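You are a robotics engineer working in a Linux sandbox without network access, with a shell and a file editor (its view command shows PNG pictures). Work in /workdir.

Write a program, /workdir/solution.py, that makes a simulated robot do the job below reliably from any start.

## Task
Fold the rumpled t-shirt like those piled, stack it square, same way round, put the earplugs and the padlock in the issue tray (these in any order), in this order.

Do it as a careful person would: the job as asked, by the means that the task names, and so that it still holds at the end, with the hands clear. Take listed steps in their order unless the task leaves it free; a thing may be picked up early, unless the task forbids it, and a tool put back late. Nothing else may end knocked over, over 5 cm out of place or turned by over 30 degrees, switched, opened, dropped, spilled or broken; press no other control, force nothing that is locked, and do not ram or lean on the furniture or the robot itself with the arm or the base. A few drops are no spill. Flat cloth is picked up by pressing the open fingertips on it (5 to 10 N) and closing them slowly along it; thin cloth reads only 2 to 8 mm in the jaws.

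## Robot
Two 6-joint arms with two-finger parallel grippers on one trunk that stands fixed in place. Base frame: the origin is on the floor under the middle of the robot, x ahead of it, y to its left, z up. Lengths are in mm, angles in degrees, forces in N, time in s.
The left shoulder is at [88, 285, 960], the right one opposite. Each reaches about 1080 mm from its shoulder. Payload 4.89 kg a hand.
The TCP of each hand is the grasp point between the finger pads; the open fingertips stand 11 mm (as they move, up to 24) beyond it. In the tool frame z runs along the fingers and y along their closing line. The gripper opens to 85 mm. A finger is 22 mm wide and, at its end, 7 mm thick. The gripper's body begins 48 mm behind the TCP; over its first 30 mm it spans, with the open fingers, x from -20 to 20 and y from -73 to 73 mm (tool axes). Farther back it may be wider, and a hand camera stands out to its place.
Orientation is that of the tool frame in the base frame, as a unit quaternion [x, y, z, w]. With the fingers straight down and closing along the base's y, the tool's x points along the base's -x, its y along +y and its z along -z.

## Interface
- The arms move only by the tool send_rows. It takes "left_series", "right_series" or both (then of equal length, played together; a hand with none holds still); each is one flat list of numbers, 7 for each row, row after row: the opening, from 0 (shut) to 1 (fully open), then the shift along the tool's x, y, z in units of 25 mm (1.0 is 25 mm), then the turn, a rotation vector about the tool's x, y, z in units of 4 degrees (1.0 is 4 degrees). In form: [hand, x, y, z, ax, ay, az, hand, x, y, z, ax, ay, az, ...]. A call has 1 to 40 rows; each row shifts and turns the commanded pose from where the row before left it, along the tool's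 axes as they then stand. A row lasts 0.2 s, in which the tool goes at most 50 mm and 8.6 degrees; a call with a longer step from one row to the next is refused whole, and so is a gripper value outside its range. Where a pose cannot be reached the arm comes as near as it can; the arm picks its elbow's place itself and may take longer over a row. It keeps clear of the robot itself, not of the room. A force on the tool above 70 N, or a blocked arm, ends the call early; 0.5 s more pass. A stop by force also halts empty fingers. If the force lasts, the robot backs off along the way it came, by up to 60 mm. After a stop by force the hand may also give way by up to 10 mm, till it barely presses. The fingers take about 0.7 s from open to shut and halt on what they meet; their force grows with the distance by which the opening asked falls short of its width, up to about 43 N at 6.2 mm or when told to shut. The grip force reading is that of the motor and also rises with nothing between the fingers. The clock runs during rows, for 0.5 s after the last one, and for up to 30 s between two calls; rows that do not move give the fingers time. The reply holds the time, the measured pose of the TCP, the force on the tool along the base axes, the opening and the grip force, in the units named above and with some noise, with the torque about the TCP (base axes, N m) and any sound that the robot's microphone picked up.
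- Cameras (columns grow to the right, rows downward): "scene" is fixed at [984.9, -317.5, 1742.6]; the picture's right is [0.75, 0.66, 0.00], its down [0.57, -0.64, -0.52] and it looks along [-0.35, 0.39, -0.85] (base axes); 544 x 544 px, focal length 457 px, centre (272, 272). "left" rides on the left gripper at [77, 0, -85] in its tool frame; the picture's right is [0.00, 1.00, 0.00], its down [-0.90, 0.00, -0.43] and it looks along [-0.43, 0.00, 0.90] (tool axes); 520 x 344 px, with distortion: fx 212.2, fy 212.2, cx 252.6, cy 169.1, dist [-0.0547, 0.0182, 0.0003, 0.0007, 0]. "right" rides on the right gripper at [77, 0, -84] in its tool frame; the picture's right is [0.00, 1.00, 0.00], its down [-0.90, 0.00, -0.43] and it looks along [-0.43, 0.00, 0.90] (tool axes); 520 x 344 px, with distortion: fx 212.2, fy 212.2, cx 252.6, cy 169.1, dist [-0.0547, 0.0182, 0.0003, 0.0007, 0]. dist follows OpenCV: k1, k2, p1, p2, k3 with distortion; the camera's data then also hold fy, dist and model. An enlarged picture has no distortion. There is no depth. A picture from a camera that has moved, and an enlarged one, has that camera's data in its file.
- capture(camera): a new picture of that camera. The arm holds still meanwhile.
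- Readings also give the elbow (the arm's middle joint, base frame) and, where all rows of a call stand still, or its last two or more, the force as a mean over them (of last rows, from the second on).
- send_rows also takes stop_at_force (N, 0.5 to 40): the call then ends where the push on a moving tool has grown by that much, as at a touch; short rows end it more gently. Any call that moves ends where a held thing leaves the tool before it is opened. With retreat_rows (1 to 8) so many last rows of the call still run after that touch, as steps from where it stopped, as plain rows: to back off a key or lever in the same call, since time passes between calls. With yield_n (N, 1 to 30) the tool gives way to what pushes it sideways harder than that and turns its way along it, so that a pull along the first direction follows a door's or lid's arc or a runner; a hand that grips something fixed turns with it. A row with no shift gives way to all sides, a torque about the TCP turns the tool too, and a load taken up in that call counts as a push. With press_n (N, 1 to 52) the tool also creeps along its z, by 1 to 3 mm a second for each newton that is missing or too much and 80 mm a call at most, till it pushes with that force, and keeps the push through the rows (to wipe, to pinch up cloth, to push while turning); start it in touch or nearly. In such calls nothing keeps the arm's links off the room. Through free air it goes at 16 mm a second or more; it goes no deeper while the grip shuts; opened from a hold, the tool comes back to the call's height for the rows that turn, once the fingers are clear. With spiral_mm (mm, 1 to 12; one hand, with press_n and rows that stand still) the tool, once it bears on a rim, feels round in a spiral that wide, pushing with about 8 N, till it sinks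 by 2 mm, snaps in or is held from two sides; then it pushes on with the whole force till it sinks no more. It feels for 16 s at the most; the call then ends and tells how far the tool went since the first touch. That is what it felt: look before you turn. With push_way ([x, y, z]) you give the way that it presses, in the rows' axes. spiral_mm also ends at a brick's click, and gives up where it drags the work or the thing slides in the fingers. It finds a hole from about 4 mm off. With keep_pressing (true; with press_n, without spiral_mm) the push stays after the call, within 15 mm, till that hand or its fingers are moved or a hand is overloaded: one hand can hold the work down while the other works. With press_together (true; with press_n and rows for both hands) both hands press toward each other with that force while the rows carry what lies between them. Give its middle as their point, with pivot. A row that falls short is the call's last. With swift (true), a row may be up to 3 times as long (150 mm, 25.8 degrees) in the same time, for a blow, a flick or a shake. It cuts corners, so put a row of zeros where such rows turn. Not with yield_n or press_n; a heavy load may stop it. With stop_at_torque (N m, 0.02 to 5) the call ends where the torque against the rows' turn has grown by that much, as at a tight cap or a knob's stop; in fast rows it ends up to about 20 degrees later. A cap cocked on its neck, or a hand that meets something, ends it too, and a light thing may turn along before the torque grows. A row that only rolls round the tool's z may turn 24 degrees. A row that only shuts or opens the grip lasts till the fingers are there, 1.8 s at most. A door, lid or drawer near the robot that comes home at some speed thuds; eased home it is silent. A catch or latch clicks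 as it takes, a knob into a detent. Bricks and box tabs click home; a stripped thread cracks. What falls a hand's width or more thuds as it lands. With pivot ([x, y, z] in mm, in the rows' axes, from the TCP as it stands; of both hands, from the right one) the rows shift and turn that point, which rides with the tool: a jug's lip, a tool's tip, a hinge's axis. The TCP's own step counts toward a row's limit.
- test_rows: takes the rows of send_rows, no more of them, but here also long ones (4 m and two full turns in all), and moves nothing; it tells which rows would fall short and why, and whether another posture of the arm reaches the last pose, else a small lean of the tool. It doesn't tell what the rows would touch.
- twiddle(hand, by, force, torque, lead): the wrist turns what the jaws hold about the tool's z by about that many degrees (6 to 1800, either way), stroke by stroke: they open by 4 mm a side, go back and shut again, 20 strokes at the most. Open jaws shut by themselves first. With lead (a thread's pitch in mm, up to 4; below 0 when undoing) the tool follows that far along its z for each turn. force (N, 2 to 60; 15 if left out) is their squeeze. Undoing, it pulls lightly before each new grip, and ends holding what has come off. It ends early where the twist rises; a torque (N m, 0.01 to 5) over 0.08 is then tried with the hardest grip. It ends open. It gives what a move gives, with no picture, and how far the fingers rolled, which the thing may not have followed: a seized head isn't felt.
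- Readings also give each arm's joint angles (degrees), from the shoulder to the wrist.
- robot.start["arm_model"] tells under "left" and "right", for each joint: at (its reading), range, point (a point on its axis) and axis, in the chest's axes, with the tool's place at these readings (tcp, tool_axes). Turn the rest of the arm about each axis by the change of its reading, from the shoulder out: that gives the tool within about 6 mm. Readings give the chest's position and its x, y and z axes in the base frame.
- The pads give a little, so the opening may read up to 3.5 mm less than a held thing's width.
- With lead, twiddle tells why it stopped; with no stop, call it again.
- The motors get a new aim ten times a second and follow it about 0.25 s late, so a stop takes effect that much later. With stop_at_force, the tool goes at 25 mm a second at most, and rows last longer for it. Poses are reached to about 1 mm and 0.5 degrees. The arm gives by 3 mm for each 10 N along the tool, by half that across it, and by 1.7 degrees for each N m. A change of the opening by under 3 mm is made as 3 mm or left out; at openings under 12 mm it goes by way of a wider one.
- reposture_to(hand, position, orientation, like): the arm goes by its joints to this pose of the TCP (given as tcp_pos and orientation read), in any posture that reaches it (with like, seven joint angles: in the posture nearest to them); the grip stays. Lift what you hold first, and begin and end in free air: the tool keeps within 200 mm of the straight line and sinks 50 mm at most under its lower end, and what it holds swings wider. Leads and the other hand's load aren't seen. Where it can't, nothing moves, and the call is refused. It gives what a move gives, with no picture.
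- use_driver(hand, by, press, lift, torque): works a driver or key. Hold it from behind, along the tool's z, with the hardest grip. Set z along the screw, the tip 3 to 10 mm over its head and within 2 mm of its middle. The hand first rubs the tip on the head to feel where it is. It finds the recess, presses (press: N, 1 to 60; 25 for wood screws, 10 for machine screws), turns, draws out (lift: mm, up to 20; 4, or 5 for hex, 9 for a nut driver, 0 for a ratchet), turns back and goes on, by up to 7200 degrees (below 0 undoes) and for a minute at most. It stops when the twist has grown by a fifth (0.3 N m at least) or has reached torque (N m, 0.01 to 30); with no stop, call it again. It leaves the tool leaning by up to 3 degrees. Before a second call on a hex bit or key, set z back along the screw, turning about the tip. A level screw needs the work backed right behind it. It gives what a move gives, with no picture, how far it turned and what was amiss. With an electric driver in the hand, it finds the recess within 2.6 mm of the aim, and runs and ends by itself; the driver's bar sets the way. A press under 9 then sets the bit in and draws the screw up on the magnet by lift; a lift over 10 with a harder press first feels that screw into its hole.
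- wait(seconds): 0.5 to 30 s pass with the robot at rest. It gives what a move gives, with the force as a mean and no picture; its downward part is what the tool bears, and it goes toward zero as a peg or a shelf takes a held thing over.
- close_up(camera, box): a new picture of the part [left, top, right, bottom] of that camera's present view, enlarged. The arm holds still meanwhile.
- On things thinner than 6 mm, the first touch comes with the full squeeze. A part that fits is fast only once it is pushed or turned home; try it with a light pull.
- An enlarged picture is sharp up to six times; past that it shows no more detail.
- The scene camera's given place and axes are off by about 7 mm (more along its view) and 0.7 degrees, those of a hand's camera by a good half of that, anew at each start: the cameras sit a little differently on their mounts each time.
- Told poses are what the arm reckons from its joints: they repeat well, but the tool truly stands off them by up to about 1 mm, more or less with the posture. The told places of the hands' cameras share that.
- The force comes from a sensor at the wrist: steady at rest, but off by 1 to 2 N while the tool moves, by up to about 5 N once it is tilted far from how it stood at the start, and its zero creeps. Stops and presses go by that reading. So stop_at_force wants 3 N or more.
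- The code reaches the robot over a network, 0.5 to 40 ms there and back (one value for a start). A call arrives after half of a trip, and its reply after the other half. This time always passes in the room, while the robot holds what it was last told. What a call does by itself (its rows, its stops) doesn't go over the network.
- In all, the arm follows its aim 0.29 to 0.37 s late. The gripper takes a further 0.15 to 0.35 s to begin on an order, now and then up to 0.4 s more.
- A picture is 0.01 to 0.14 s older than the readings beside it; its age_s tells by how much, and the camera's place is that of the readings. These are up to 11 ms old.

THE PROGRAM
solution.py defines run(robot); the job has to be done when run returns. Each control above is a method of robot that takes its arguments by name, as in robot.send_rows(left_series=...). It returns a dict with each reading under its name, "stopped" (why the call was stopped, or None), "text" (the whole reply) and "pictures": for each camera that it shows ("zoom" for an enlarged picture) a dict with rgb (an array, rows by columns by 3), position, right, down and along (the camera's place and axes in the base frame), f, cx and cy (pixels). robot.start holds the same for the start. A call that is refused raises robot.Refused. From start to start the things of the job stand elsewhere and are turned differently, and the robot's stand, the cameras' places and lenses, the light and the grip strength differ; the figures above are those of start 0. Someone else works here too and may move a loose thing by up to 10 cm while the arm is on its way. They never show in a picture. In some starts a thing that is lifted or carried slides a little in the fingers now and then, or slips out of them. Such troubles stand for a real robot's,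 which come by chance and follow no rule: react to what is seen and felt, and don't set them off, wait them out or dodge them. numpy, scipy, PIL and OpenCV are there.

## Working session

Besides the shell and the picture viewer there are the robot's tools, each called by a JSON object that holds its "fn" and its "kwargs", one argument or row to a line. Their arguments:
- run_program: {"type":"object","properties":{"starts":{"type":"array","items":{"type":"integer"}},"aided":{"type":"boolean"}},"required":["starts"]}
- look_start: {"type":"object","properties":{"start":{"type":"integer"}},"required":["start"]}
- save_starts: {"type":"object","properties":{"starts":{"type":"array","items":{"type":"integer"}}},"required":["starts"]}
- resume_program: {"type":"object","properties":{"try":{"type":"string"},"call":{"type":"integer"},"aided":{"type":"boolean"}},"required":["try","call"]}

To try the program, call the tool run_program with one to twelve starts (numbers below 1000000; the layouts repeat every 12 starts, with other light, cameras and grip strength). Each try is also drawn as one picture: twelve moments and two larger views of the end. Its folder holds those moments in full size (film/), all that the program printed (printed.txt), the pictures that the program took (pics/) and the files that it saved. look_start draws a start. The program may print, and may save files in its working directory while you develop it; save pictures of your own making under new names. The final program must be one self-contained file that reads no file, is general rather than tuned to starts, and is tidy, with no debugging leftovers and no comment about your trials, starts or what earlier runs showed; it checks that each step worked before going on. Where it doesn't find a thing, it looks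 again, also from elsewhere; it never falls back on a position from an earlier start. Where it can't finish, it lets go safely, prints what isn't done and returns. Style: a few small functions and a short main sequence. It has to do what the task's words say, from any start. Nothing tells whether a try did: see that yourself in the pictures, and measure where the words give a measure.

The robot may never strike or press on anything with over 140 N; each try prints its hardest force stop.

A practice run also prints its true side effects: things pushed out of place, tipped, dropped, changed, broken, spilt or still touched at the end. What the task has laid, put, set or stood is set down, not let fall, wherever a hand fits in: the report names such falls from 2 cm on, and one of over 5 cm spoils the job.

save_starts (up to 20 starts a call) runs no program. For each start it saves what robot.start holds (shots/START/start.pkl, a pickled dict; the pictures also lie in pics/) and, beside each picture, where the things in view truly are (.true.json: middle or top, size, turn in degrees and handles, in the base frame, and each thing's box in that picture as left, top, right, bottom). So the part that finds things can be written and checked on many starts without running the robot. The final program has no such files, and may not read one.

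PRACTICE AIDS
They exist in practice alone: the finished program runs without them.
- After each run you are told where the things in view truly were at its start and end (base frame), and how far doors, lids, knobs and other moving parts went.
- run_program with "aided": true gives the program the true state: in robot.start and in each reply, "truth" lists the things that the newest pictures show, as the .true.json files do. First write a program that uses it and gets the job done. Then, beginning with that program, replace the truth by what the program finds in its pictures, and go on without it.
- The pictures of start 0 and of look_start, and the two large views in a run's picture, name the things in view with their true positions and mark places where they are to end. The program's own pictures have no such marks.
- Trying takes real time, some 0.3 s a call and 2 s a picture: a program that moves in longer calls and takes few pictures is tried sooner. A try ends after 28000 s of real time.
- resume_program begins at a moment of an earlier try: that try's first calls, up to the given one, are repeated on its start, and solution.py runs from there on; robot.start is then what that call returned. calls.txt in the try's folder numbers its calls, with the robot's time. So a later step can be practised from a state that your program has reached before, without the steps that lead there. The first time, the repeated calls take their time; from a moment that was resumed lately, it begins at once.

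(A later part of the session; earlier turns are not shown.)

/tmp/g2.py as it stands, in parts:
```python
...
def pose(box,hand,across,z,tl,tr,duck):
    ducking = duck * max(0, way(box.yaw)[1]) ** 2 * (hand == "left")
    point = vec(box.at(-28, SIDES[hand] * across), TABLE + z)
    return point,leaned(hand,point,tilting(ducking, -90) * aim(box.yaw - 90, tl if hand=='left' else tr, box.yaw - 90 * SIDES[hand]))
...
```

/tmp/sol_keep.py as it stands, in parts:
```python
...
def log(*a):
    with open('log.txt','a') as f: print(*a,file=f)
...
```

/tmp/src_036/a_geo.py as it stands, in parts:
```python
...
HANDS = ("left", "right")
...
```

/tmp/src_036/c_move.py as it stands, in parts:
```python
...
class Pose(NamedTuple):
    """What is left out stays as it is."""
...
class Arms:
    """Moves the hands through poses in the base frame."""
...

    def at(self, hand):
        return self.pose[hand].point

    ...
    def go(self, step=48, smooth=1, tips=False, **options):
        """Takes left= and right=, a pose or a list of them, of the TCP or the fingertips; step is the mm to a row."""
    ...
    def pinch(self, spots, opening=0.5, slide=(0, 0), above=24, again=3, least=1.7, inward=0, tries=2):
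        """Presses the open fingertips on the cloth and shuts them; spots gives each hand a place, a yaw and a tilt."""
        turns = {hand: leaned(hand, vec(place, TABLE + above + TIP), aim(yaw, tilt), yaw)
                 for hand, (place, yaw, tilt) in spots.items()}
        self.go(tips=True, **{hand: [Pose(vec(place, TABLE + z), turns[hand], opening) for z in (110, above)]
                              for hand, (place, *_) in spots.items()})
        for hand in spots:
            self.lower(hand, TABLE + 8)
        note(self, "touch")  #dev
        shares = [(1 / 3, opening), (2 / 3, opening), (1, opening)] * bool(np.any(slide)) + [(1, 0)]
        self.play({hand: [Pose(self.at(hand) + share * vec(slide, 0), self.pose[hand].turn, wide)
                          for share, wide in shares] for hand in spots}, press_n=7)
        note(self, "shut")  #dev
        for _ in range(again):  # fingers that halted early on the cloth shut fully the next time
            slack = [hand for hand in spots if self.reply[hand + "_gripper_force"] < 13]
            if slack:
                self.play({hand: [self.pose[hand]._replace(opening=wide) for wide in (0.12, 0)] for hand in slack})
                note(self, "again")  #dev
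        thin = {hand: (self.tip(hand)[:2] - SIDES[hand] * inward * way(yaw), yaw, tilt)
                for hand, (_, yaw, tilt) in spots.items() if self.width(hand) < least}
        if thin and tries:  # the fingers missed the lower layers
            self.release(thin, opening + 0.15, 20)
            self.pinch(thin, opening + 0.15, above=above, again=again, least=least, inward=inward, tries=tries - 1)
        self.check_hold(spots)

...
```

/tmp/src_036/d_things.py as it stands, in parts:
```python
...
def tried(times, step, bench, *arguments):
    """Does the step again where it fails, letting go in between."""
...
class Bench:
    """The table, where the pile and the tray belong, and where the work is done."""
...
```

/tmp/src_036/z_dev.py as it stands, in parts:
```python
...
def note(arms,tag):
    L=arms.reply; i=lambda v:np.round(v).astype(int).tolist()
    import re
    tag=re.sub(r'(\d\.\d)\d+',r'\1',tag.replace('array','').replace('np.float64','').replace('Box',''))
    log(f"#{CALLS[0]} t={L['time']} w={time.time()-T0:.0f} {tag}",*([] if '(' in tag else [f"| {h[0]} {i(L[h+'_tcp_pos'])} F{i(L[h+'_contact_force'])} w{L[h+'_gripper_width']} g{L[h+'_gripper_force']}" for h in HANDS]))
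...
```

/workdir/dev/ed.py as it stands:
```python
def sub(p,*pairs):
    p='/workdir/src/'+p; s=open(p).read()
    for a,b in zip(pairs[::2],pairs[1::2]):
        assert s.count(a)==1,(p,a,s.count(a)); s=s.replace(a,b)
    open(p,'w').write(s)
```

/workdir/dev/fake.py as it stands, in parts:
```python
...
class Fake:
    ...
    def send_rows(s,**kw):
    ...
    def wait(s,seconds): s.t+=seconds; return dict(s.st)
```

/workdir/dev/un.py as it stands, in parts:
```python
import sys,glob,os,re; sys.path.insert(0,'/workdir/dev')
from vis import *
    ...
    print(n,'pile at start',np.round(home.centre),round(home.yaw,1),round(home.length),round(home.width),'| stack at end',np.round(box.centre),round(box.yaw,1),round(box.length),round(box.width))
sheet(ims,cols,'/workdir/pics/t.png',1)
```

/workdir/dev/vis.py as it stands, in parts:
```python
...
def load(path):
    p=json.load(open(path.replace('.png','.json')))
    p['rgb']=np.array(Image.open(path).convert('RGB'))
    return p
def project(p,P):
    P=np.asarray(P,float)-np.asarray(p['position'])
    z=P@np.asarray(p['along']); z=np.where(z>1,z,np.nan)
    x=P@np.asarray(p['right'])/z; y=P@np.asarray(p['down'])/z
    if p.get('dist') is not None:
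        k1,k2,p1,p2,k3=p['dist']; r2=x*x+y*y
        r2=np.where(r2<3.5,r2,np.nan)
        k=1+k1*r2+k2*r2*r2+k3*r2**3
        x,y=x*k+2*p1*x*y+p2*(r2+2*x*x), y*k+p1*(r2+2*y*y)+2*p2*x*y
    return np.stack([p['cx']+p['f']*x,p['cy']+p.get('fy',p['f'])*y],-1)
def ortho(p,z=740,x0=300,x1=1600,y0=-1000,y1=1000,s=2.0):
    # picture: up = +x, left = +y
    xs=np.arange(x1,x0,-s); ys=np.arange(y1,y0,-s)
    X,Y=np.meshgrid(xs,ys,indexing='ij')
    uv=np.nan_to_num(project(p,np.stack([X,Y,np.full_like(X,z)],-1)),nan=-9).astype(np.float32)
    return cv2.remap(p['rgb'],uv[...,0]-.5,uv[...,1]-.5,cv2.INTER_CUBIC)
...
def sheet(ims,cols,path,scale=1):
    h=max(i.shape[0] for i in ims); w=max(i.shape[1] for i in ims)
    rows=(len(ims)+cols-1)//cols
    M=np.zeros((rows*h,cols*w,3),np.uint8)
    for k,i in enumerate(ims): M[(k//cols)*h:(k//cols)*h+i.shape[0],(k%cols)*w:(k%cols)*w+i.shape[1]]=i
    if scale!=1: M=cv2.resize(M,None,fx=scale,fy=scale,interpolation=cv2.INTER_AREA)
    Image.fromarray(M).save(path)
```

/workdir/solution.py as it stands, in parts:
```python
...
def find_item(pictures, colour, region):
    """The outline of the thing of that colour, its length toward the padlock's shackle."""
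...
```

View /workdir/runs/036_start197/film.png

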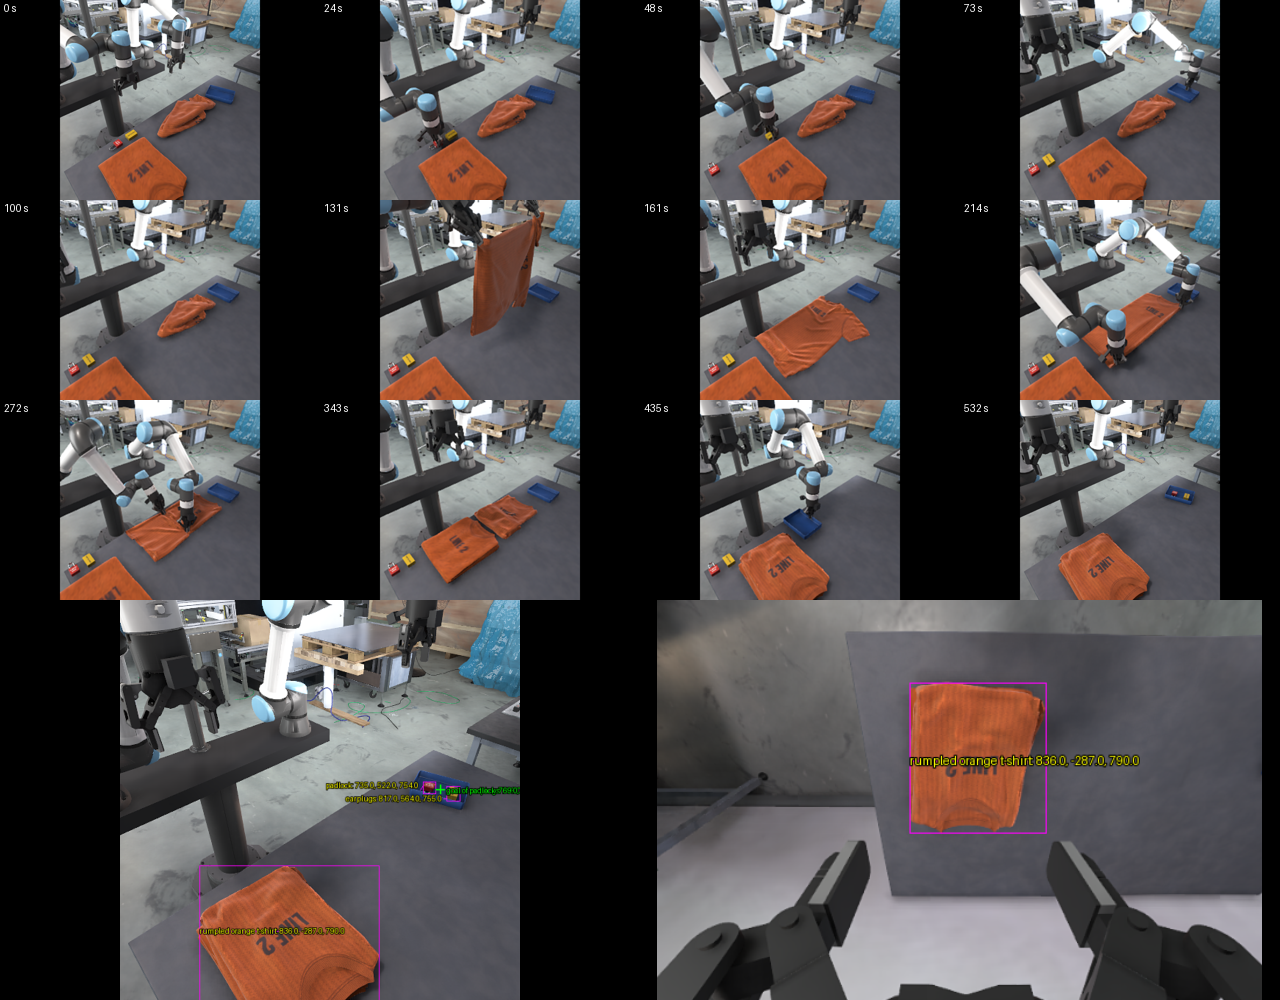

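```bash
cd /workdir && sed -n 244,302p runs/036_start197/calls.txt | tr '\n' ';'; cat > /tmp/e197.py <<'E'
import sys,glob,os,re; sys.path.insert(0,'/workdir/dev'); sys.path.insert(0,'/workdir')
from vis import *
import solution as S
def arr(p): return {k:(np.array(v,float) if isinstance(v,list) else v) for k,v in p.items()}
ims=[]
for f in sorted(glob.glob('/workdir/runs/036_start197/pics/*right.png')):
    p=arr(load(f)); b=S.find_item([p],'yellow',np.ones_like(S.X,bool))
    n=int(os.path.basename(f)[:3])
    if b is None or not (p['position'][2]<1100 or n in (3,55,58,169,245,271,274,302)): continue
    x,y=b.centre; im=np.ascontiguousarray(ortho(p,762,x-70,x+70,y-70,y+70,.5)); cv2.putText(im,str(n),(6,18),0,.6,(255,255,255),2); ims.append(im)
    print(n,np.round(b.centre),round(b.yaw),round(b.length),round(b.width))
sheet(ims,5,'/workdir/pics/t.png',1)
E
python3 /tmp/e197.py; cat src/z_dev.py
```

```text
244 446.1 s capture;245 448.4 s send_rows;246 448.4 s capture;247 449.6 s send_rows;248 449.6 s capture;249 450.5 s send_rows;250 453.7 s send_rows;251 455.8 s send_rows;252 460.6 s send_rows;253 463.2 s send_rows;254 464.5 s send_rows;255 465.7 s send_rows;256 470.0 s send_rows;257 470.0 s capture;258 470.0 s capture;259 473.2 s send_rows;260 473.2 s capture;261 473.2 s capture;262 476.5 s send_rows;263 476.5 s capture;264 476.5 s capture;265 479.1 s send_rows;266 479.1 s capture;267 479.1 s capture;268 481.3 s send_rows;269 481.3 s capture;270 481.3 s capture;271 483.9 s send_rows;272 483.9 s capture;273 485.2 s send_rows;274 485.2 s capture;275 486.4 s send_rows;276 489.6 s send_rows;277 491.7 s send_rows;278 497.1 s send_rows;279 499.9 s send_rows;280 501.1 s send_rows;281 502.3 s send_rows;282 505.5 s send_rows;283 505.5 s capture;284 505.5 s capture;285 508.8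 s send_rows;286 508.8 s capture;287 508.8 s capture;288 512.3 s send_rows;289 512.3 s capture;290 512.3 s capture;291 515.1 s send_rows;292 517.1 s send_rows;293 518.7 s send_rows;294 524.6 s send_rows;295 525.8 s send_rows;296 527.0 s send_rows;297 529.5 s send_rows;298 529.5 s capture;299 529.5 s capture;300 532.3 s send_rows;301 532.3 s capture;302 532.3 s capture;0 [ 614. -182.] -90 70 54
3 [ 615. -181.] -90 72 48
25 [ 616. -190.] -90 74 46
28 [ 616. -191.] -90 80 46
50 [ 614. -189.] -90 68 46
52 [ 616. -188.] -90 70 46
274 [ 600. -429.] 0 66 48
285 [ 603. -433.] 0 68 44
287 [ 604. -432.] 0 70 46
import time, traceback
T0=time.time(); THINGS={}; CALLS=[0]
np.set_printoptions(precision=0,suppress=True,linewidth=200)
def log(*a):
    with open('log.txt','a') as f: print(*a,file=f)
def note_reply(rep,options={}):
    CALLS[0]+=1
    for t in rep.get('truth') or []:
        if 'centre' not in t: continue
        n=t['name']; THINGS['shirt' if 'rumpled' in n or 'own_corners' in t else ('pile' if t['centre'][2]>760 else 'pile0') if 'folded' in n else 'tray' if 'tray' in n else n]=t
    if rep.get('stopped') and 'as was asked' not in rep['stopped']: log('  stopped:',rep['stopped'][:160])
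    extra=[l[:220] for l in rep.get('text','').split('\n') if l and not l.startswith(('left_','right_','chest','time','stopped','stops so far','truth')) and 'joints allow' not in l]
    if options is not None and extra and 'pictures' in rep and not rep['pictures'] and len(extra)<6: log('  text:',extra)
def note(arms,tag):
    L=arms.reply; i=lambda v:np.round(v).astype(int).tolist()
    import re
    tag=re.sub(r'(\d\.\d)\d+',r'\1',tag.replace('array','').replace('np.float64','').replace('Box',''))
    log(f"#{CALLS[0]} t={L['time']} w={time.time()-T0:.0f} {tag}",*([] if '(' in tag else [f"| {h[0]} {i(L[h+'_tcp_pos'])} F{i(L[h+'_contact_force'])} w{L[h+'_gripper_width']} g{L[h+'_gripper_force']}" for h in HANDS]))
def truth(tag,*names):
    i=lambda v:np.round(v).astype(int).tolist()
    for n in names or ('shirt',):
        t=THINGS.get(n)
        if t is None: continue
        if n=='shirt': log('   ',tag,'own',i(t['own_corners']),'neck',i(t['neck']),'open',t['lies_open'],'top',t['top_z'],*(['corners',i(t['corners'])] if tag in ('packet','stacked','home','end') else []))
        else: log('   ',tag,n,i(t['centre']),t['yaw'])
def snap(arms,camera='scene',box=None):
    note_reply(arms.robot.close_up(camera=camera,box=[float(b) for b in box]) if box else arms.robot.capture(camera=camera),None)
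CENT={0:(859,139),1:(867,0),2:(821,0),3:(771,103),4:(777,-17),5:(726,194),6:(846,115),7:(792,136),8:(728,80),9:(886,98),10:(855,205),11:(774,-9)}
LAYOUT=[0]
def variant(*options,by=1): return options[(LAYOUT[0]//by)%len(options)]
def skeleton(hand,p,R):
    s=1 if hand=='left' else -1; root=np.array([60,420*s,960.]); f=R.apply([0,0,1]); c=np.asarray(p,float)-242*f; w=c-root
    sw=np.arctan2(w[1],w[0])+s*np.arcsin(134/np.hypot(w[0],w[1])); n=np.array([-np.sin(sw),np.cos(sw),0]); u=np.array([np.cos(sw),np.sin(sw),0])
    l=np.cross(f,n); l/=np.linalg.norm(l); w2=c-100*l; w1=w2+s*127*n
    a,b=(w1-root)@u,(w1-root)[2]; d=min(np.hypot(a,b),816.9)
    t=np.arctan2(b,a)+np.arccos((425**2+d*d-392**2)/(2*425*d)); e=root+425*(np.cos(t)*u+[0,0,np.sin(t)])
    T=lambda *v:p+R.apply(v)
    return {'upper':(root-s*138*n,e-s*138*n,60),'elbow':(e-s*138*n,e+s*10*n,60),'fore':(e-s*7*n,w1,42),'w1':(w1+s*10*n,w2,42),'w2':(w2-50*l,c,42),'hand':(c-45*f,T(0,0,-100),42),
            'body':(T(0,-35,-70),T(0,35,-70),30),'fing':(T(0,0,-50),T(0,0,10),18),'cam':(T(40,0,-110),T(77,0,-90),22)},np.hypot(a,b)
def clearance(pl,Rl,pr,Rr):
    A,_=skeleton('left',pl,Rl); B,_=skeleton('right',pr,Rr); t=np.linspace(0,1,25)[:,None]
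    best=(1e9,'')
    for i,(a,b,r) in A.items():
        P=a+t*(b-a)
        for j,(c,d,q) in B.items():
            v=d-c; k=np.clip((P-c)@v/(v@v),0,1)[:,None]; m=np.linalg.norm(P-c-k*v,axis=1).min()-r-q
            if m<best[0]: best=(m,i+'/'+j)
    return best
def capture(self,hand):
    reply=self.robot.capture(camera=hand); note_reply(reply); return reply["pictures"][hand]
Arms.capture=capture
_play=Arms.play
def play(self,paths,**o):
    n=max(map(len,paths.values())); P={h:paths.get(h) or [self.pose[h]]*n for h in HANDS}
    c=min((clearance(l.point,l.turn,r.point,r.turn)+(tuple(np.round(l.point)),tuple(np.round(r.point))) for l,r in list(zip(P['left'],P['right']))[::-2]))
    if c[0]<35: log(f'  CLOSE {c[0]:.0f} {c[1]}',np.array(c[2]),np.array(c[3]))
    return _play(self,paths,**o)
Arms.play=play
_run=run
def run(robot):
    note_reply(robot.start,None)
    if 'shirt' in THINGS: LAYOUT[0]=min(CENT,key=lambda k:np.hypot(*(np.array(CENT[k])-THINGS['shirt']['centre'][:2])))
    log('layout',LAYOUT[0])
    try: _run(robot)
    except Exception: log(traceback.format_exc()); print('error')
    truth('end',*THINGS)
```

View /workdir/pics/t.png

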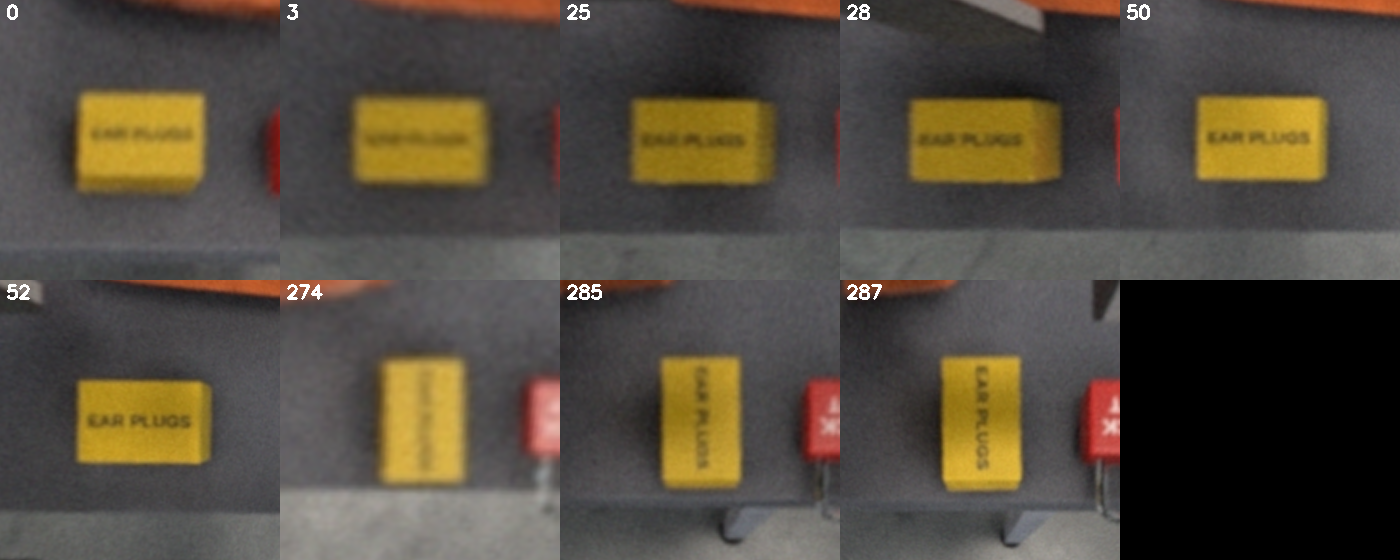

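```bash
cd /workdir && cat > solution.py <<'E'
def show(tag, r):
    print(tag, r["time"], r["right_tcp_pos"], "F", r["right_contact_force"], "w", r["right_gripper_width"], "g", r["right_gripper_force"], r["stopped"], [l for l in r["text"].split("\n") if "sound" in l or "heard" in l])
def run(robot):
    show("start", robot.start)
    show("shut", robot.send_rows(right_series=[0,0,0,0,0,0,0]))
    show("wait", robot.wait(seconds=2))
    show("open", robot.send_rows(right_series=[0.75,0,0,0,0,0,0]))
    show("up", robot.send_rows(right_series=[0.75,0,0,-1.5,0,0,0]*2))
E
```

```text
(no output)
```

{"fn": "resume_program", "kwargs": {
  "try": "036_start197",
  "call": 47
}}

```text
start 197: the program ran to its end; ended at 54 s after 4 calls; force stops 0; side effects: none; picture: runs/037_start197/film.png
truly, at the start (base frame, mm): rumpled orange t-shirt middle [726.0, 194.0, 759.0], its own corners (two of the hem, then the upper outer ends) [[620.0, 313.0, 743.0], [732.0, 133.0, 755.0], [686.0, 252.0, 741.0], [685.0, 422.0, 741.0]], the middle of its top edge [757.0, 283.0, 742.0], 26% lying open; earplugs middle [621.0, -187.0, 751.0], turned -90.0 degrees; issue tray top [769.0, 557.0, 744.0], turned -72.0 degrees; padlock middle [619.0, -295.0, 750.0], turned -178.0 degrees; folded orange t-shirt middle [860.0, -294.0, 769.0], turned -92.0 degrees; folded orange t-shirt middle [877.0, -305.0, 749.0], turned -95.0 degrees; issue tray middle [769.0, 557.0, 757.0], turned -72.0 degrees
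truly, at the end (base frame, mm): rumpled orange t-shirt middle [726.0, 194.0, 759.0], its own corners (two of the hem, then the upper outer ends) [[620.0, 313.0, 743.0], [732.0, 133.0, 755.0], [686.0, 252.0, 741.0], [685.0, 422.0, 741.0]], the middle of its top edge [757.0, 283.0, 742.0], 26% lying open; earplugs middle [619.0, -188.0, 751.0], turned -89.0 degrees; issue tray top [769.0, 557.0, 744.0], turned -72.0 degrees; padlock middle [591.0, -511.0, 750.0], turned 90.0 degrees; folded orange t-shirt middle [860.0, -294.0, 769.0], turned -92.0 degrees; folded orange t-shirt middle [877.0, -305.0, 749.0], turned -95.0 degrees
start 47.5 [618.4, -188.6, 767.0] F [-0.1, -0.5, 0.2] w 63.2 g 0.0 None []
shut 49.5 [618.4, -188.6, 767.5] F [-0.3, -0.5, 0.5] w 36.9 g 37.2 None []
wait 52.0 [618.5, -188.6, 767.5] F [-0.1, -0.4, 0.6] w 36.9 g 36.7 None []
open 53.3 [618.5, -188.6, 767.5] F [0.2, -0.4, 0.2] w 63.6 g 0.1 None []
up 54.3 [618.3, -189.0, 842.0] F [0.2, 0.3, -0.3] w 63.6 g 0.1 None []
```

```bash
cd /workdir && cat > solution.py <<'E'
def run(robot):
    r = robot.start
    print(r["time"], r["right_tcp_pos"], "F", r["right_contact_force"], "w", r["right_gripper_width"], "g", r["right_gripper_force"])
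    print(r["text"][:1500])
    robot.wait(seconds=0.5)
E
```

```text
(no output)
```

{"fn": "resume_program", "kwargs": {
  "try": "036_start197",
  "call": 53
}}

```text
start 197: the program ran to its end; ended at 63 s after 1 calls; force stops 0; side effects: none; picture: runs/038_start197/film.png
truly, at the start (base frame, mm): rumpled orange t-shirt middle [726.0, 194.0, 759.0], its own corners (two of the hem, then the upper outer ends) [[620.0, 313.0, 743.0], [732.0, 133.0, 755.0], [686.0, 252.0, 741.0], [685.0, 422.0, 741.0]], the middle of its top edge [757.0, 283.0, 742.0], 26% lying open; earplugs middle [621.0, -187.0, 751.0], turned -90.0 degrees; issue tray top [769.0, 557.0, 744.0], turned -72.0 degrees; padlock middle [619.0, -295.0, 750.0], turned -178.0 degrees; folded orange t-shirt middle [860.0, -294.0, 769.0], turned -92.0 degrees; folded orange t-shirt middle [877.0, -305.0, 749.0], turned -95.0 degrees; issue tray middle [769.0, 557.0, 757.0], turned -72.0 degrees
truly, at the end (base frame, mm): rumpled orange t-shirt middle [726.0, 194.0, 759.0], its own corners (two of the hem, then the upper outer ends) [[620.0, 313.0, 743.0], [732.0, 133.0, 755.0], [686.0, 252.0, 741.0], [685.0, 422.0, 741.0]], the middle of its top edge [757.0, 283.0, 742.0], 26% lying open; earplugs middle [607.0, -438.0, 751.0], turned -179.0 degrees; issue tray top [769.0, 557.0, 744.0], turned -72.0 degrees; padlock middle [591.0, -511.0, 750.0], turned 90.0 degrees
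61.5 [686.7, -330.8, 1255.3] F [-0.6, 0.0, -0.7] w 85.2 g 0.0
time: 61.5
left_tcp_pos: [689.5, 329.6, 1255.7]
left_orientation: [-0.001, 0.999, 0.0, 0.045]
left_contact_force: [-0.3, -0.3, 0.2]
left_torque: [0.05, -0.05, 0.01]
left_gripper_width: 85.2
left_gripper_force: 0.1
left_joint angles: [-4.1, 17.4, 0.0, 54.5, 77.1, 89.6, -4.1]
left_elbow: [187.2, 422.0, 1365.9]
right_tcp_pos: [686.7, -330.8, 1255.3]
right_orientation: [0.003, 0.999, -0.001, 0.047]
right_contact_force: [-0.6, 0.0, -0.7]
right_torque: [0.01, -0.1, 0.0]
right_gripper_width: 85.2
right_gripper_force: 0.0
right_joint angles: [-4.2, 16.9, 0.0, 55.3, 77.5, 89.7, -3.9]
right_elbow: [182.9, -422.0, 1367.0]
left joints allow a turn about the tool's z of: [170.0, -180.0]
right joints allow a turn about the tool's z of: [180.0, -170.0]
chest position: [0.0, -0.1, 960.0]
chest axes: [[1.0, 0.0, 0.0], [0.0, 1.0, 0.0001], [0.0, -0.0001, 1.0]]
```

```bash
cd /workdir && cat > solution.py <<'E'
def show(tag, r):
    print(tag, r["time"], r["right_tcp_pos"], r["right_orientation"], "F", r["right_contact_force"], "w", r["right_gripper_width"], "g", r["right_gripper_force"], r["stopped"], [l for l in r["text"].split("\n") if "sound" in l or "heard" in l])
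def run(robot):
    show("start", robot.start)
    show("shut", robot.send_rows(right_series=[0,0,0,0,0,0,0]))
    show("wait", robot.wait(seconds=2))
    show("open", robot.send_rows(right_series=[0.75,0,0,0,0,0,0]))
    show("up", robot.send_rows(right_series=[0.75,0,0,-1.5,0,0,0]*2))
E
```

```text
(no output)
```

{"fn": "resume_program", "kwargs": {
  "try": "036_start197",
  "call": 250
}}

```text
start 197: the program ran to its end; ended at 460 s after 4 calls; force stops 0; side effects: ear plugs broken; picture: runs/039_start197/film.png
truly, at the start (base frame, mm): rumpled orange t-shirt middle [726.0, 194.0, 759.0], its own corners (two of the hem, then the upper outer ends) [[620.0, 313.0, 743.0], [732.0, 133.0, 755.0], [686.0, 252.0, 741.0], [685.0, 422.0, 741.0]], the middle of its top edge [757.0, 283.0, 742.0], 26% lying open; earplugs middle [621.0, -187.0, 751.0], turned -90.0 degrees; issue tray top [769.0, 557.0, 744.0], turned -72.0 degrees; padlock middle [619.0, -295.0, 750.0], turned -178.0 degrees; folded orange t-shirt middle [860.0, -294.0, 769.0], turned -92.0 degrees; folded orange t-shirt middle [877.0, -305.0, 749.0], turned -95.0 degrees; issue tray middle [769.0, 557.0, 757.0], turned -72.0 degrees
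truly, at the end (base frame, mm): rumpled orange t-shirt middle [836.0, -287.0, 790.0], its own corners (two of the hem, then the upper outer ends) [[964.0, -232.0, 788.0], [943.0, -331.0, 791.0], [940.0, -230.0, 789.0], [887.0, -325.0, 792.0]], the middle of its top edge [1025.0, -287.0, 781.0], 29% lying open; earplugs middle [607.0, -433.0, 751.0], turned -180.0 degrees; issue tray top [679.0, 8.0, 744.0], turned -90.0 degrees; padlock middle [591.0, -511.0, 750.0], turned 90.0 degrees; folded orange t-shirt middle [857.0, -293.0, 769.0], turned -93.0 degrees; folded orange t-shirt middle [865.0, -285.0, 749.0], turned -90.0 degrees
start 453.7 [604.5, -432.3, 767.1] [-0.002, 1.0, 0.0, 0.0] F [0.1, 0.2, 0.5] w 63.6 g 0.2 None []
shut 455.8 [604.5, -432.3, 767.5] [-0.002, 1.0, 0.0, 0.0] F [-0.1, 0.3, 1.5] w 35.6 g 44.8 None ['heard: crack']
wait 458.3 [604.5, -432.3, 767.5] [-0.002, 1.0, 0.0, 0.0] F [0.0, 0.7, 1.4] w 35.2 g 45.4 None []
open 459.5 [604.5, -432.3, 767.4] [-0.002, 1.0, 0.0, 0.0] F [0.2, 0.3, 0.6] w 64.0 g 0.1 None []
up 460.5 [604.9, -432.5, 842.4] [-0.002, 1.0, 0.0, 0.001] F [-0.3, -0.1, 0.1] w 64.0 g 0.1 None []
```

```bash
cd /workdir && python3 - <<'E'
import json,glob
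f=sorted(glob.glob('/workdir/shots/*/pics/*scene*.true.json'))[0]
for t in json.load(open(f)) if isinstance(json.load(open(f)),list) else json.load(open(f)).get('things',[]):
    if t['name'] in ('earplugs','padlock'): print(t)
E
cat > solution.py <<'E'
def show(tag, r):
    print(tag, r["time"], "w", r["right_gripper_width"], "g", r["right_gripper_force"], r["stopped"], [l for l in r["text"].split("\n") if "sound" in l or "heard" in l])
def run(robot):
    for steps in ((48, 44.9, 41.8, 38.7), (46, 42.9, 39.8, 36.7), (47, 43.9, 40.8, 37.7), (39,), (38,), (40,)):
        for w in steps:
            show(w, robot.send_rows(right_series=[w / 85,0,0,0,0,0,0]))
        show("wait", robot.wait(seconds=1))
        robot.send_rows(right_series=[0.75,0,0,0,0,0,0])
E
```

```text
{'name': 'earplugs', 'centre': [666.0, -253.0, 751.0], 'size': [60.0, 40.0, 22.0], 'yaw': -71.0, 'tilt': 0, 'foot_top_z': [740.0, 762.0], 'box': [164, 398, 194, 433]}
{'name': 'padlock', 'centre': [685.0, -85.0, 750.0], 'size': [40.0, 74.0, 20.0], 'yaw': 17.0, 'tilt': 0, 'foot_top_z': [740.0, 760.0], 'box': [224, 351, 249, 383]}
```

{"fn": "resume_program", "kwargs": {
  "try": "036_start197",
  "call": 47
}}

```text
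start 197: the program ran to its end; ended at 85 s after 27 calls; force stops 0; side effects: none; picture: runs/040_start197/film.png
truly, at the start (base frame, mm): rumpled orange t-shirt middle [726.0, 194.0, 759.0], its own corners (two of the hem, then the upper outer ends) [[620.0, 313.0, 743.0], [732.0, 133.0, 755.0], [686.0, 252.0, 741.0], [685.0, 422.0, 741.0]], the middle of its top edge [757.0, 283.0, 742.0], 26% lying open; earplugs middle [621.0, -187.0, 751.0], turned -90.0 degrees; issue tray top [769.0, 557.0, 744.0], turned -72.0 degrees; padlock middle [619.0, -295.0, 750.0], turned -178.0 degrees; folded orange t-shirt middle [860.0, -294.0, 769.0], turned -92.0 degrees; folded orange t-shirt middle [877.0, -305.0, 749.0], turned -95.0 degrees; issue tray middle [769.0, 557.0, 757.0], turned -72.0 degrees
truly, at the end (base frame, mm): rumpled orange t-shirt middle [726.0, 194.0, 759.0], its own corners (two of the hem, then the upper outer ends) [[620.0, 313.0, 743.0], [732.0, 133.0, 755.0], [686.0, 252.0, 741.0], [685.0, 422.0, 741.0]], the middle of its top edge [757.0, 283.0, 742.0], 26% lying open; earplugs middle [619.0, -188.0, 751.0], turned -90.0 degrees; issue tray top [769.0, 557.0, 744.0], turned -72.0 degrees; padlock middle [591.0, -511.0, 750.0], turned 90.0 degrees; folded orange t-shirt middle [860.0, -294.0, 769.0], turned -92.0 degrees; folded orange t-shirt middle [877.0, -305.0, 749.0], turned -95.0 degrees
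48 48.9 w 48.0 g 0.1 None []
44.9 50.4 w 45.2 g 0.0 None []
41.8 51.8 w 42.0 g 0.1 None []
38.7 53.2 w 40.0 g 2.2 None []
wait 54.7 w 40.0 g 2.7 None []
46 57.3 w 45.6 g 0.1 None []
42.9 58.8 w 42.8 g 0.1 None []
39.8 60.2 w 40.0 g 0.6 None []
36.7 61.2 w 39.6 g 9.5 None []
wait 62.7 w 39.6 g 9.2 None []
47 65.2 w 46.8 g 0.1 None []
43.9 66.6 w 44.0 g 0.1 None []
40.8 68.0 w 40.8 g 0.1 None []
37.7 69.4 w 39.6 g 5.4 None []
wait 70.9 w 39.6 g 5.9 None []
39 73.6 w 40.0 g 1.7 None []
wait 75.1 w 40.0 g 1.4 None []
38 77.5 w 39.6 g 6.8 None []
wait 79.0 w 39.6 g 6.4 None []
40 81.8 w 40.4 g 0.1 None []
wait 83.3 w 40.4 g 0.1 None []
```

```bash
cd /workdir && cat > solution.py <<'E'
def show(tag, r):
    print(tag, r["time"], "w", r["right_gripper_width"], "g", r["right_gripper_force"], r["stopped"], [l for l in r["text"].split("\n") if "sound" in l or "heard" in l])
def run(robot):
    for steps in ((42, 38.9, 35.8, 32.7), (44, 40.9, 37.8, 34.7, 31.6), (43, 39.9, 36.8, 33.7, 30.6), (36,), (35,), (34,), (33,), (32,), (35,), (35,)):
        for w in steps:
            show(w, robot.send_rows(right_series=[w / 85,0,0,0,0,0,0]))
        robot.send_rows(right_series=[0.75,0,0,0,0,0,0])
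        print()
E
```

```text
(no output)
```

{"fn": "resume_program", "kwargs": {
  "try": "036_start197",
  "call": 47
}}

```text
start 197: the program ran to its end; ended at 90 s after 31 calls; force stops 0; side effects: none; picture: runs/041_start197/film.png
truly, at the start (base frame, mm): rumpled orange t-shirt middle [726.0, 194.0, 759.0], its own corners (two of the hem, then the upper outer ends) [[620.0, 313.0, 743.0], [732.0, 133.0, 755.0], [686.0, 252.0, 741.0], [685.0, 422.0, 741.0]], the middle of its top edge [757.0, 283.0, 742.0], 26% lying open; earplugs middle [621.0, -187.0, 751.0], turned -90.0 degrees; issue tray top [769.0, 557.0, 744.0], turned -72.0 degrees; padlock middle [619.0, -295.0, 750.0], turned -178.0 degrees; folded orange t-shirt middle [860.0, -294.0, 769.0], turned -92.0 degrees; folded orange t-shirt middle [877.0, -305.0, 749.0], turned -95.0 degrees; issue tray middle [769.0, 557.0, 757.0], turned -72.0 degrees
truly, at the end (base frame, mm): rumpled orange t-shirt middle [726.0, 194.0, 759.0], its own corners (two of the hem, then the upper outer ends) [[620.0, 313.0, 743.0], [732.0, 133.0, 755.0], [686.0, 252.0, 741.0], [685.0, 422.0, 741.0]], the middle of its top edge [757.0, 283.0, 742.0], 26% lying open; earplugs middle [619.0, -188.0, 751.0], turned -90.0 degrees; issue tray top [769.0, 557.0, 744.0], turned -72.0 degrees; padlock middle [591.0, -511.0, 750.0], turned 90.0 degrees; folded orange t-shirt middle [860.0, -294.0, 769.0], turned -92.0 degrees; folded orange t-shirt middle [877.0, -305.0, 749.0], turned -95.0 degrees
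42 48.9 w 42.0 g 0.1 None []
38.9 50.4 w 40.0 g 2.3 None []
35.8 51.4 w 39.6 g 13.9 None []
32.7 52.4 w 39.2 g 24.3 None []

44 55.0 w 44.4 g 0.1 None []
40.9 56.4 w 41.2 g 0.0 None []
37.8 57.9 w 39.6 g 5.0 None []
34.7 58.9 w 39.2 g 18.0 None []
31.6 59.9 w 39.2 g 33.4 None []

43 62.3 w 42.8 g 0.1 None []
39.9 63.8 w 40.0 g 0.2 None []
36.8 65.0 w 39.6 g 8.9 None []
33.7 66.0 w 39.2 g 23.5 None []
30.6 67.4 w 38.0 g 27.2 None []

36 69.8 w 38.4 g 8.4 None []

35 72.5 w 38.0 g 12.6 None []

34 75.5 w 38.0 g 16.3 None []

33 78.8 w 38.0 g 21.1 None []

32 82.2 w 38.0 g 25.9 None []

35 85.0 w 38.4 g 12.2 None []

35 88.3 w 38.4 g 12.9 None []
```

```bash
cd /workdir && cp /tmp/solution_036.py solution.py; python3 - <<'E'
import glob,re,collections
C=collections.defaultdict(list)
for f in glob.glob('/workdir/runs/0[23]*/log.txt'):
    for l in open(f):
        m=re.match(r'#\d+ t=\S+ w=\S+ (.*?)\|',l)
        if not m: continue
        for w,g in re.findall(r' w([\d.-]+) g([\d.-]+)',l):
            if float(w)>14: C[re.sub(r'[\d.\-\[\],]+','',m[1]).strip()].append((float(g),float(w)))
for k,v in C.items(): print(k,len(v),'max',max(v),'n>3:',sum(g>3 for g,_ in v))
E
grep -n "check_hold\|ITEMS\|opening\b" src/c_move.py src/d_things.py | head -60; grep -n "#dev" src/d_things.py | head -20
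```

```text
gripped 849 max (44.9, 40.0) n>3: 419
set down 806 max (44.8, 40.0) n>3: 403
tray gripped 296 max (0.2, 85.3) n>3: 0
dragged 770 max (5.1, 86.4) n>3: 42
touch 1226 max (2.4, 46.5) n>3: 0
shut 111 max (0.2, 85.2) n>3: 0
squeezed 400 max (1.3, 26.0) n>3: 0
turned 400 max (5.1, 26.5) n>3: 8
push touch 160 max (1.0, 58.9) n>3: 0
pushed 304 max (6.5, 75.3) n>3: 3
FAILED unroll_shoulders: the shoulders stay rolled under 4 max (1.6, 86.6) n>3: 0
FAILED return_tray: the tray does not go to its place 4 max (0.2, 30.0) n>3: 0
again 15 max (0.2, 85.1) n>3: 0
FAILED spread: a pose is out of reach 2 max (0.1, 85.2) n>3: 0
FAILED move_item: the right hand holds nothing 11 max (0.2, 85.3) n>3: 0
FAILED fill_tray: the tray does not go to its place 2 max (0.1, 85.2) n>3: 0
FAILED return_pile: the pile does not go back to its place 10 max (0.3, 58.8) n>3: 0
FAILED move_item: the fingers met something at the earplugs 10 max (0.9, 64.3) n>3: 0
FAILED fill_tray: the fingers met something at the earplugs 2 max (0.1, 83.2) n>3: 0
FAILED move_item: the fingers met something at the padlock 10 max (0.1, 85.2) n>3: 0
FAILED return_pile: the pile cannot be seen 2 max (0.1, 85.1) n>3: 0
FAILED clear_table: the fingers met something at the padlock 2 max (0.1, 85.2) n>3: 0
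FAILED unroll_shoulders: there is nothing under the fingers 2 max (0.8, 85.2) n>3: 0
FAILED spread: the left hand holds nothing 1 max (0.0, 85.2) n>3: 0
FAILED fill_tray: the earplugs cannot be seen 4 max (0.1, 85.2) n>3: 0
FAILED return_pile: a pose is out of reach 8 max (0.1, 85.1) n>3: 0
FAILED return_pile: the fingers met something beside the pile 4 max (0.2, 25.8) n>3: 0
FAILED park_items: the earplugs cannot be seen 2 max (0.1, 85.2) n>3: 0
src/c_move.py:7:    opening: float = None
src/c_move.py:12:    return Pose(a.point + (b.point - a.point) * share, turn, a.opening + (b.opening - a.opening) * share)
src/c_move.py:39:        self.pose = {hand: Pose(opening=min(1.0, self.width(hand) / 85)) for hand in HANDS}
src/c_move.py:56:            self.pose[hand] = Pose(vec(self.reply[hand + "_tcp_pos"]), self.wanted[hand], self.pose[hand].opening)
src/c_move.py:60:        carrying = any(not any(pose.opening for pose in [self.pose[hand], *path]) for hand, path in paths.items())
src/c_move.py:67:                    rows += [pose.opening, *back.apply(pose.point - self.at(hand)) / 25,
src/c_move.py:96:            path = [Pose(self.tip(hand) if tips else self.at(hand), self.wanted[hand], self.pose[hand].opening)]
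src/c_move.py:114:    def release(self, hands=HANDS, opening=0.4, rise=70):
src/c_move.py:115:        self.go(**{hand: Pose(opening=opening) for hand in hands})
src/c_move.py:139:    def pinch(self, spots, opening=0.5, slide=(0, 0), above=24, again=3, least=1.7, inward=0, tries=2):
src/c_move.py:143:        self.go(tips=True, **{hand: [Pose(vec(place, TABLE + z), turns[hand], opening) for z in (110, above)]
src/c_move.py:148:        shares = [(1 / 3, opening), (2 / 3, opening), (1, opening)] * bool(np.any(slide)) + [(1, 0)]
src/c_move.py:155:                self.play({hand: [self.pose[hand]._replace(opening=wide) for wide in (0.12, 0)] for hand in slack})
src/c_move.py:160:            self.release(thin, opening + 0.15, 20)
src/c_move.py:161:            self.pinch(thin, opening + 0.15, above=above, again=again, least=least, inward=inward, tries=tries - 1)
src/c_move.py:162:        self.check_hold(spots)
src/c_move.py:175:    def check_hold(self, hands=HANDS, least=1.0):
src/c_move.py:186:        self.check_hold()
src/d_things.py:3:ITEMS = {"earplugs": "yellow", "padlock": "red"}
src/d_things.py:24:    holding = [hand for hand in HANDS if not arms.pose[hand].opening and arms.width(hand) > 1]
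src/d_things.py:32:    arms.go(**{hand: Pose(opening=min(1, max(arms.pose[hand].opening, arms.width(hand) / 85 + 0.2, 0.4)))
src/d_things.py:55:        return self.arms.search(lambda pictures: find_item(pictures, ITEMS[name], self.top), "the " + name)
src/d_things.py:83:            arms.go(left=Pose(opening=0))
src/d_things.py:97:        seen = find_item([arms.capture("right")], ITEMS[name], bench.top)
src/d_things.py:105:    for opening in (0.75, 0.57):
src/d_things.py:106:        arms.go(right=Pose(vec(item.centre, TABLE + 90), aim(turn), opening))
src/d_things.py:111:    arms.go(right=Pose(opening=0))
src/d_things.py:113:    arms.check_hold(["right"], 15)
src/d_things.py:117:    arms.check_hold(["right"], 15)
src/d_things.py:125:    names = sorted(ITEMS, key=lambda name: bench.item(name).centre[1])
src/d_things.py:216:    for name, along in zip(ITEMS, (45, -45)):
14:            note(bench.arms, f"FAILED {step.__name__}: {trouble}")  #dev
61:        note(self.arms, f"pile {self.pile}")  #dev
77:        note(arms, f"tray {tray} goal {goal}")  #dev
84:            note(arms, "tray gripped")  #dev
98:        note(arms, f"{name} {item} seen {seen}")  #dev
112:    note(arms, "gripped")  #dev
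119:    note(arms, "set down")  #dev
166:    note(arms, "squeezed")  #dev
175:    note(arms, "turned")  #dev
187:        truth('back', 'shirt', 'pile', 'pile0')  #dev
204:            note(arms, "pushed")  #dev
```

```bash
cd /workdir && python3 - <<'E'
import sys; sys.path.insert(0,'dev')
from ed import sub
sub('c_move.py',
'''    def at(self, hand):
''','''    def force(self, hand):
        return self.reply[hand + "_gripper_force"]

    def holds(self, hand):
        """Whether the fingers are shut on cloth or squeeze a thing."""
        return self.width(hand) > 1 and (not self.pose[hand].opening or self.force(hand) > 8)

    def at(self, hand):
''',
'''        carrying = any(not any(pose.opening for pose in [self.pose[hand], *path]) for hand, path in paths.items())
''','''        carrying = any(self.holds(hand) and all(pose.opening <= self.pose[hand].opening for pose in path)
                       for hand, path in paths.items())
''',
'''if self.reply[hand + "_gripper_force"] < 13]''','''if self.force(hand) < 13]''',
'''    def check_hold(self, hands=HANDS, least=1.0):
        for hand in hands:
            if self.width(hand) < least:
''','''    def squeeze(self, hand, force):
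        """Shuts the fingers step by step until they press with that force."""
        for width in np.arange(self.pose[hand].opening * 85 - 3.1, 12, -3.1):
            self.go(**{hand: Pose(opening=width / 85)})
            if self.force(hand) > force:
                break
        self.check_hold([hand])

    def check_hold(self, hands=HANDS):
        for hand in hands:
            if not self.holds(hand):
''')
sub('d_things.py',
'''ITEMS = {"earplugs": "yellow", "padlock": "red"}
''','''ITEMS = {"earplugs": "yellow", "padlock": "red"}
SQUEEZE = {"earplugs": 11, "padlock": 24}  # N; a full grip can crush a card box
''',
'''if not arms.pose[hand].opening and arms.width(hand) > 1]''','''if arms.holds(hand)]''',
'''    arms.go(right=Pose(opening=0))
    note(arms, "gripped")  #dev
    arms.check_hold(["right"], 15)
''','''    arms.squeeze("right", SQUEEZE[name])
    note(arms, "gripped")  #dev
''',
'''    arms.check_hold(["right"], 15)
''','''    arms.check_hold(["right"])
''')
E
cat > /tmp/park.py <<'E'
def run(robot):
    bench = Bench(Arms(robot))
    tried(2, park_items, bench)
E
./build.sh /tmp/park.py; sed -n 92,124p src/d_things.py
```

```text
1030 solution.py
def move_item(bench, name, goal, yaw, floor=TABLE):
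    """Carries the item low along the table's front edge, past the pile, and sets it down lengthwise along yaw."""
    arms, item = bench.arms, bench.item(name)
    for height in (190, 130, 130, 130):
        turn = 60 + wrap(item.yaw - 60)
        arms.go(right=Pose(vec(item.centre, TABLE + height), aim(turn), 0.75))
        seen = find_item([arms.capture("right")], ITEMS[name], bench.top)
        note(arms, f"{name} {item} seen {seen}")  #dev
        settled = (seen is not None and height < 190
                   and size(seen.centre - item.centre) < 8 and abs(wrap(seen.yaw - item.yaw)) < 15)
        item = seen or bench.item(name)
        if settled:
            break
    turn += wrap(item.yaw - turn)
    for opening in (0.75, 0.57):
        arms.go(right=Pose(vec(item.centre, TABLE + 90), aim(turn), opening))
        if not arms.lower("right", TABLE + 27, 6):
            break
    else:
        raise Failed(f"the fingers met something at the {name}")
    arms.squeeze("right", SQUEEZE[name])
    note(arms, "gripped")  #dev
    lane = bench.front + 46
    route = [(item.centre, turn), ((lane, item.centre[1]), turn), ((lane, goal[1]), yaw), (goal, yaw)]
    arms.go(36, 2, right=[Pose(vec(place, TABLE + 72), aim(facing)) for place, facing in route])
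    arms.check_hold(["right"])
    arms.lower("right", floor + 26)
    note(arms, "set down")  #dev
    arms.release(["right"], arms.width("right") / 85 + 0.18)


def park_items(bench):
    """Sets the items by the front edge at the right, clear of the shirt and of the pile's ways."""
```

{"fn": "run_program", "kwargs": {
  "starts": [197,198,200,203],
  "aided": true
}}

```text
start 197: the program ran to its end; ended at 82 s after 72 calls; force stops 0; side effects: none; picture: runs/042_start197/film.png
truly, at the start (base frame, mm): rumpled orange t-shirt middle [726.0, 194.0, 759.0], its own corners (two of the hem, then the upper outer ends) [[620.0, 313.0, 743.0], [732.0, 133.0, 755.0], [686.0, 252.0, 741.0], [685.0, 422.0, 741.0]], the middle of its top edge [757.0, 283.0, 742.0], 26% lying open; earplugs middle [621.0, -187.0, 751.0], turned -90.0 degrees; issue tray top [769.0, 557.0, 744.0], turned -72.0 degrees; padlock middle [619.0, -295.0, 750.0], turned -178.0 degrees; folded orange t-shirt middle [860.0, -294.0, 769.0], turned -92.0 degrees; folded orange t-shirt middle [877.0, -305.0, 749.0], turned -95.0 degrees; issue tray middle [769.0, 557.0, 757.0], turned -72.0 degrees
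truly, at the end (base frame, mm): rumpled orange t-shirt middle [726.0, 194.0, 759.0], its own corners (two of the hem, then the upper outer ends) [[620.0, 313.0, 743.0], [732.0, 133.0, 755.0], [686.0, 252.0, 741.0], [685.0, 422.0, 741.0]], the middle of its top edge [757.0, 283.0, 742.0], 26% lying open; earplugs middle [602.0, -436.0, 751.0], turned -180.0 degrees; issue tray top [769.0, 557.0, 744.0], turned -72.0 degrees; padlock middle [590.0, -512.0, 750.0], turned 90.0 degrees

start 198: the program ran to its end; ended at 87 s after 70 calls; force stops 0; side effects: none; picture: runs/042_start198/film.png
truly, at the start (base frame, mm): rumpled orange t-shirt middle [846.0, 115.0, 759.0], its own corners (two of the hem, then the upper outer ends) [[754.0, 246.0, 743.0], [844.0, 54.0, 755.0], [812.0, 177.0, 741.0], [830.0, 346.0, 741.0]], the middle of its top edge [886.0, 200.0, 742.0], 26% lying open; earplugs middle [697.0, -318.0, 751.0], turned -79.0 degrees; issue tray top [881.0, 445.0, 744.0], turned -83.0 degrees; padlock middle [707.0, -433.0, 750.0], turned 176.0 degrees
truly, at the end (base frame, mm): rumpled orange t-shirt middle [846.0, 115.0, 759.0], its own corners (two of the hem, then the upper outer ends) [[754.0, 246.0, 743.0], [844.0, 54.0, 755.0], [812.0, 177.0, 741.0], [830.0, 346.0, 741.0]], the middle of its top edge [886.0, 200.0, 742.0], 26% lying open; earplugs middle [660.0, -482.0, 751.0], turned -180.0 degrees; issue tray top [881.0, 445.0, 744.0], turned -83.0 degrees; padlock middle [640.0, -555.0, 750.0], turned 89.0 degrees

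start 200: the program ran to its end; ended at 87 s after 72 calls; force stops 0; side effects: none; picture: runs/042_start200/film.png
truly, at the start (base frame, mm): rumpled orange t-shirt middle [728.0, 80.0, 759.0], its own corners (two of the hem, then the upper outer ends) [[628.0, 205.0, 743.0], [730.0, 20.0, 755.0], [690.0, 140.0, 741.0], [698.0, 311.0, 741.0]], the middle of its top edge [763.0, 168.0, 742.0], 25% lying open; earplugs middle [663.0, -265.0, 751.0], turned -82.0 degrees; issue tray top [820.0, 431.0, 744.0], turned -93.0 degrees; padlock middle [632.0, -387.0, 750.0], turned -178.0 degrees; issue tray middle [820.0, 431.0, 757.0], turned -93.0 degrees
truly, at the end (base frame, mm): rumpled orange t-shirt middle [728.0, 80.0, 759.0], its own corners (two of the hem, then the upper outer ends) [[628.0, 205.0, 743.0], [730.0, 20.0, 755.0], [690.0, 140.0, 741.0], [698.0, 311.0, 741.0]], the middle of its top edge [763.0, 168.0, 742.0], 25% lying open; earplugs middle [608.0, -482.0, 751.0], turned -180.0 degrees; issue tray top [820.0, 431.0, 744.0], turned -93.0 degrees; padlock middle [593.0, -558.0, 750.0], turned 91.0 degrees

start 203: the program ran to its end; ended at 122 s after 99 calls; force stops 0; side effects: none; picture: runs/042_start203/film.png
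truly, at the start (base frame, mm): rumpled orange t-shirt middle [774.0, -9.0, 759.0], its own corners (two of the hem, then the upper outer ends) [[655.0, 98.0, 743.0], [787.0, -68.0, 755.0], [727.0, 44.0, 741.0], [706.0, 213.0, 741.0]], the middle of its top edge [795.0, 84.0, 742.0], 26% lying open; earplugs middle [649.0, -249.0, 751.0], turned 115.0 degrees; issue tray top [721.0, 385.0, 744.0], turned -57.0 degrees; padlock middle [628.0, -511.0, 750.0], turned 164.0 degrees; issue tray middle [721.0, 385.0, 757.0], turned -57.0 degrees; folded orange t-shirt middle [916.0, -507.0, 769.0], turned -77.0 degrees; folded orange t-shirt middle [932.0, -506.0, 749.0], turned -79.0 degrees
truly, at the end (base frame, mm): rumpled orange t-shirt middle [774.0, -9.0, 759.0], its own corners (two of the hem, then the upper outer ends) [[655.0, 98.0, 743.0], [787.0, -68.0, 755.0], [727.0, 44.0, 741.0], [706.0, 213.0, 741.0]], the middle of its top edge [795.0, 84.0, 742.0], 26% lying open; earplugs middle [607.0, -481.0, 751.0], turned 0.0 degrees; issue tray top [721.0, 385.0, 744.0], turned -57.0 degrees; padlock middle [588.0, -554.0, 750.0], turned 90.0 degrees
Trying again: the right hand holds nothing
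```

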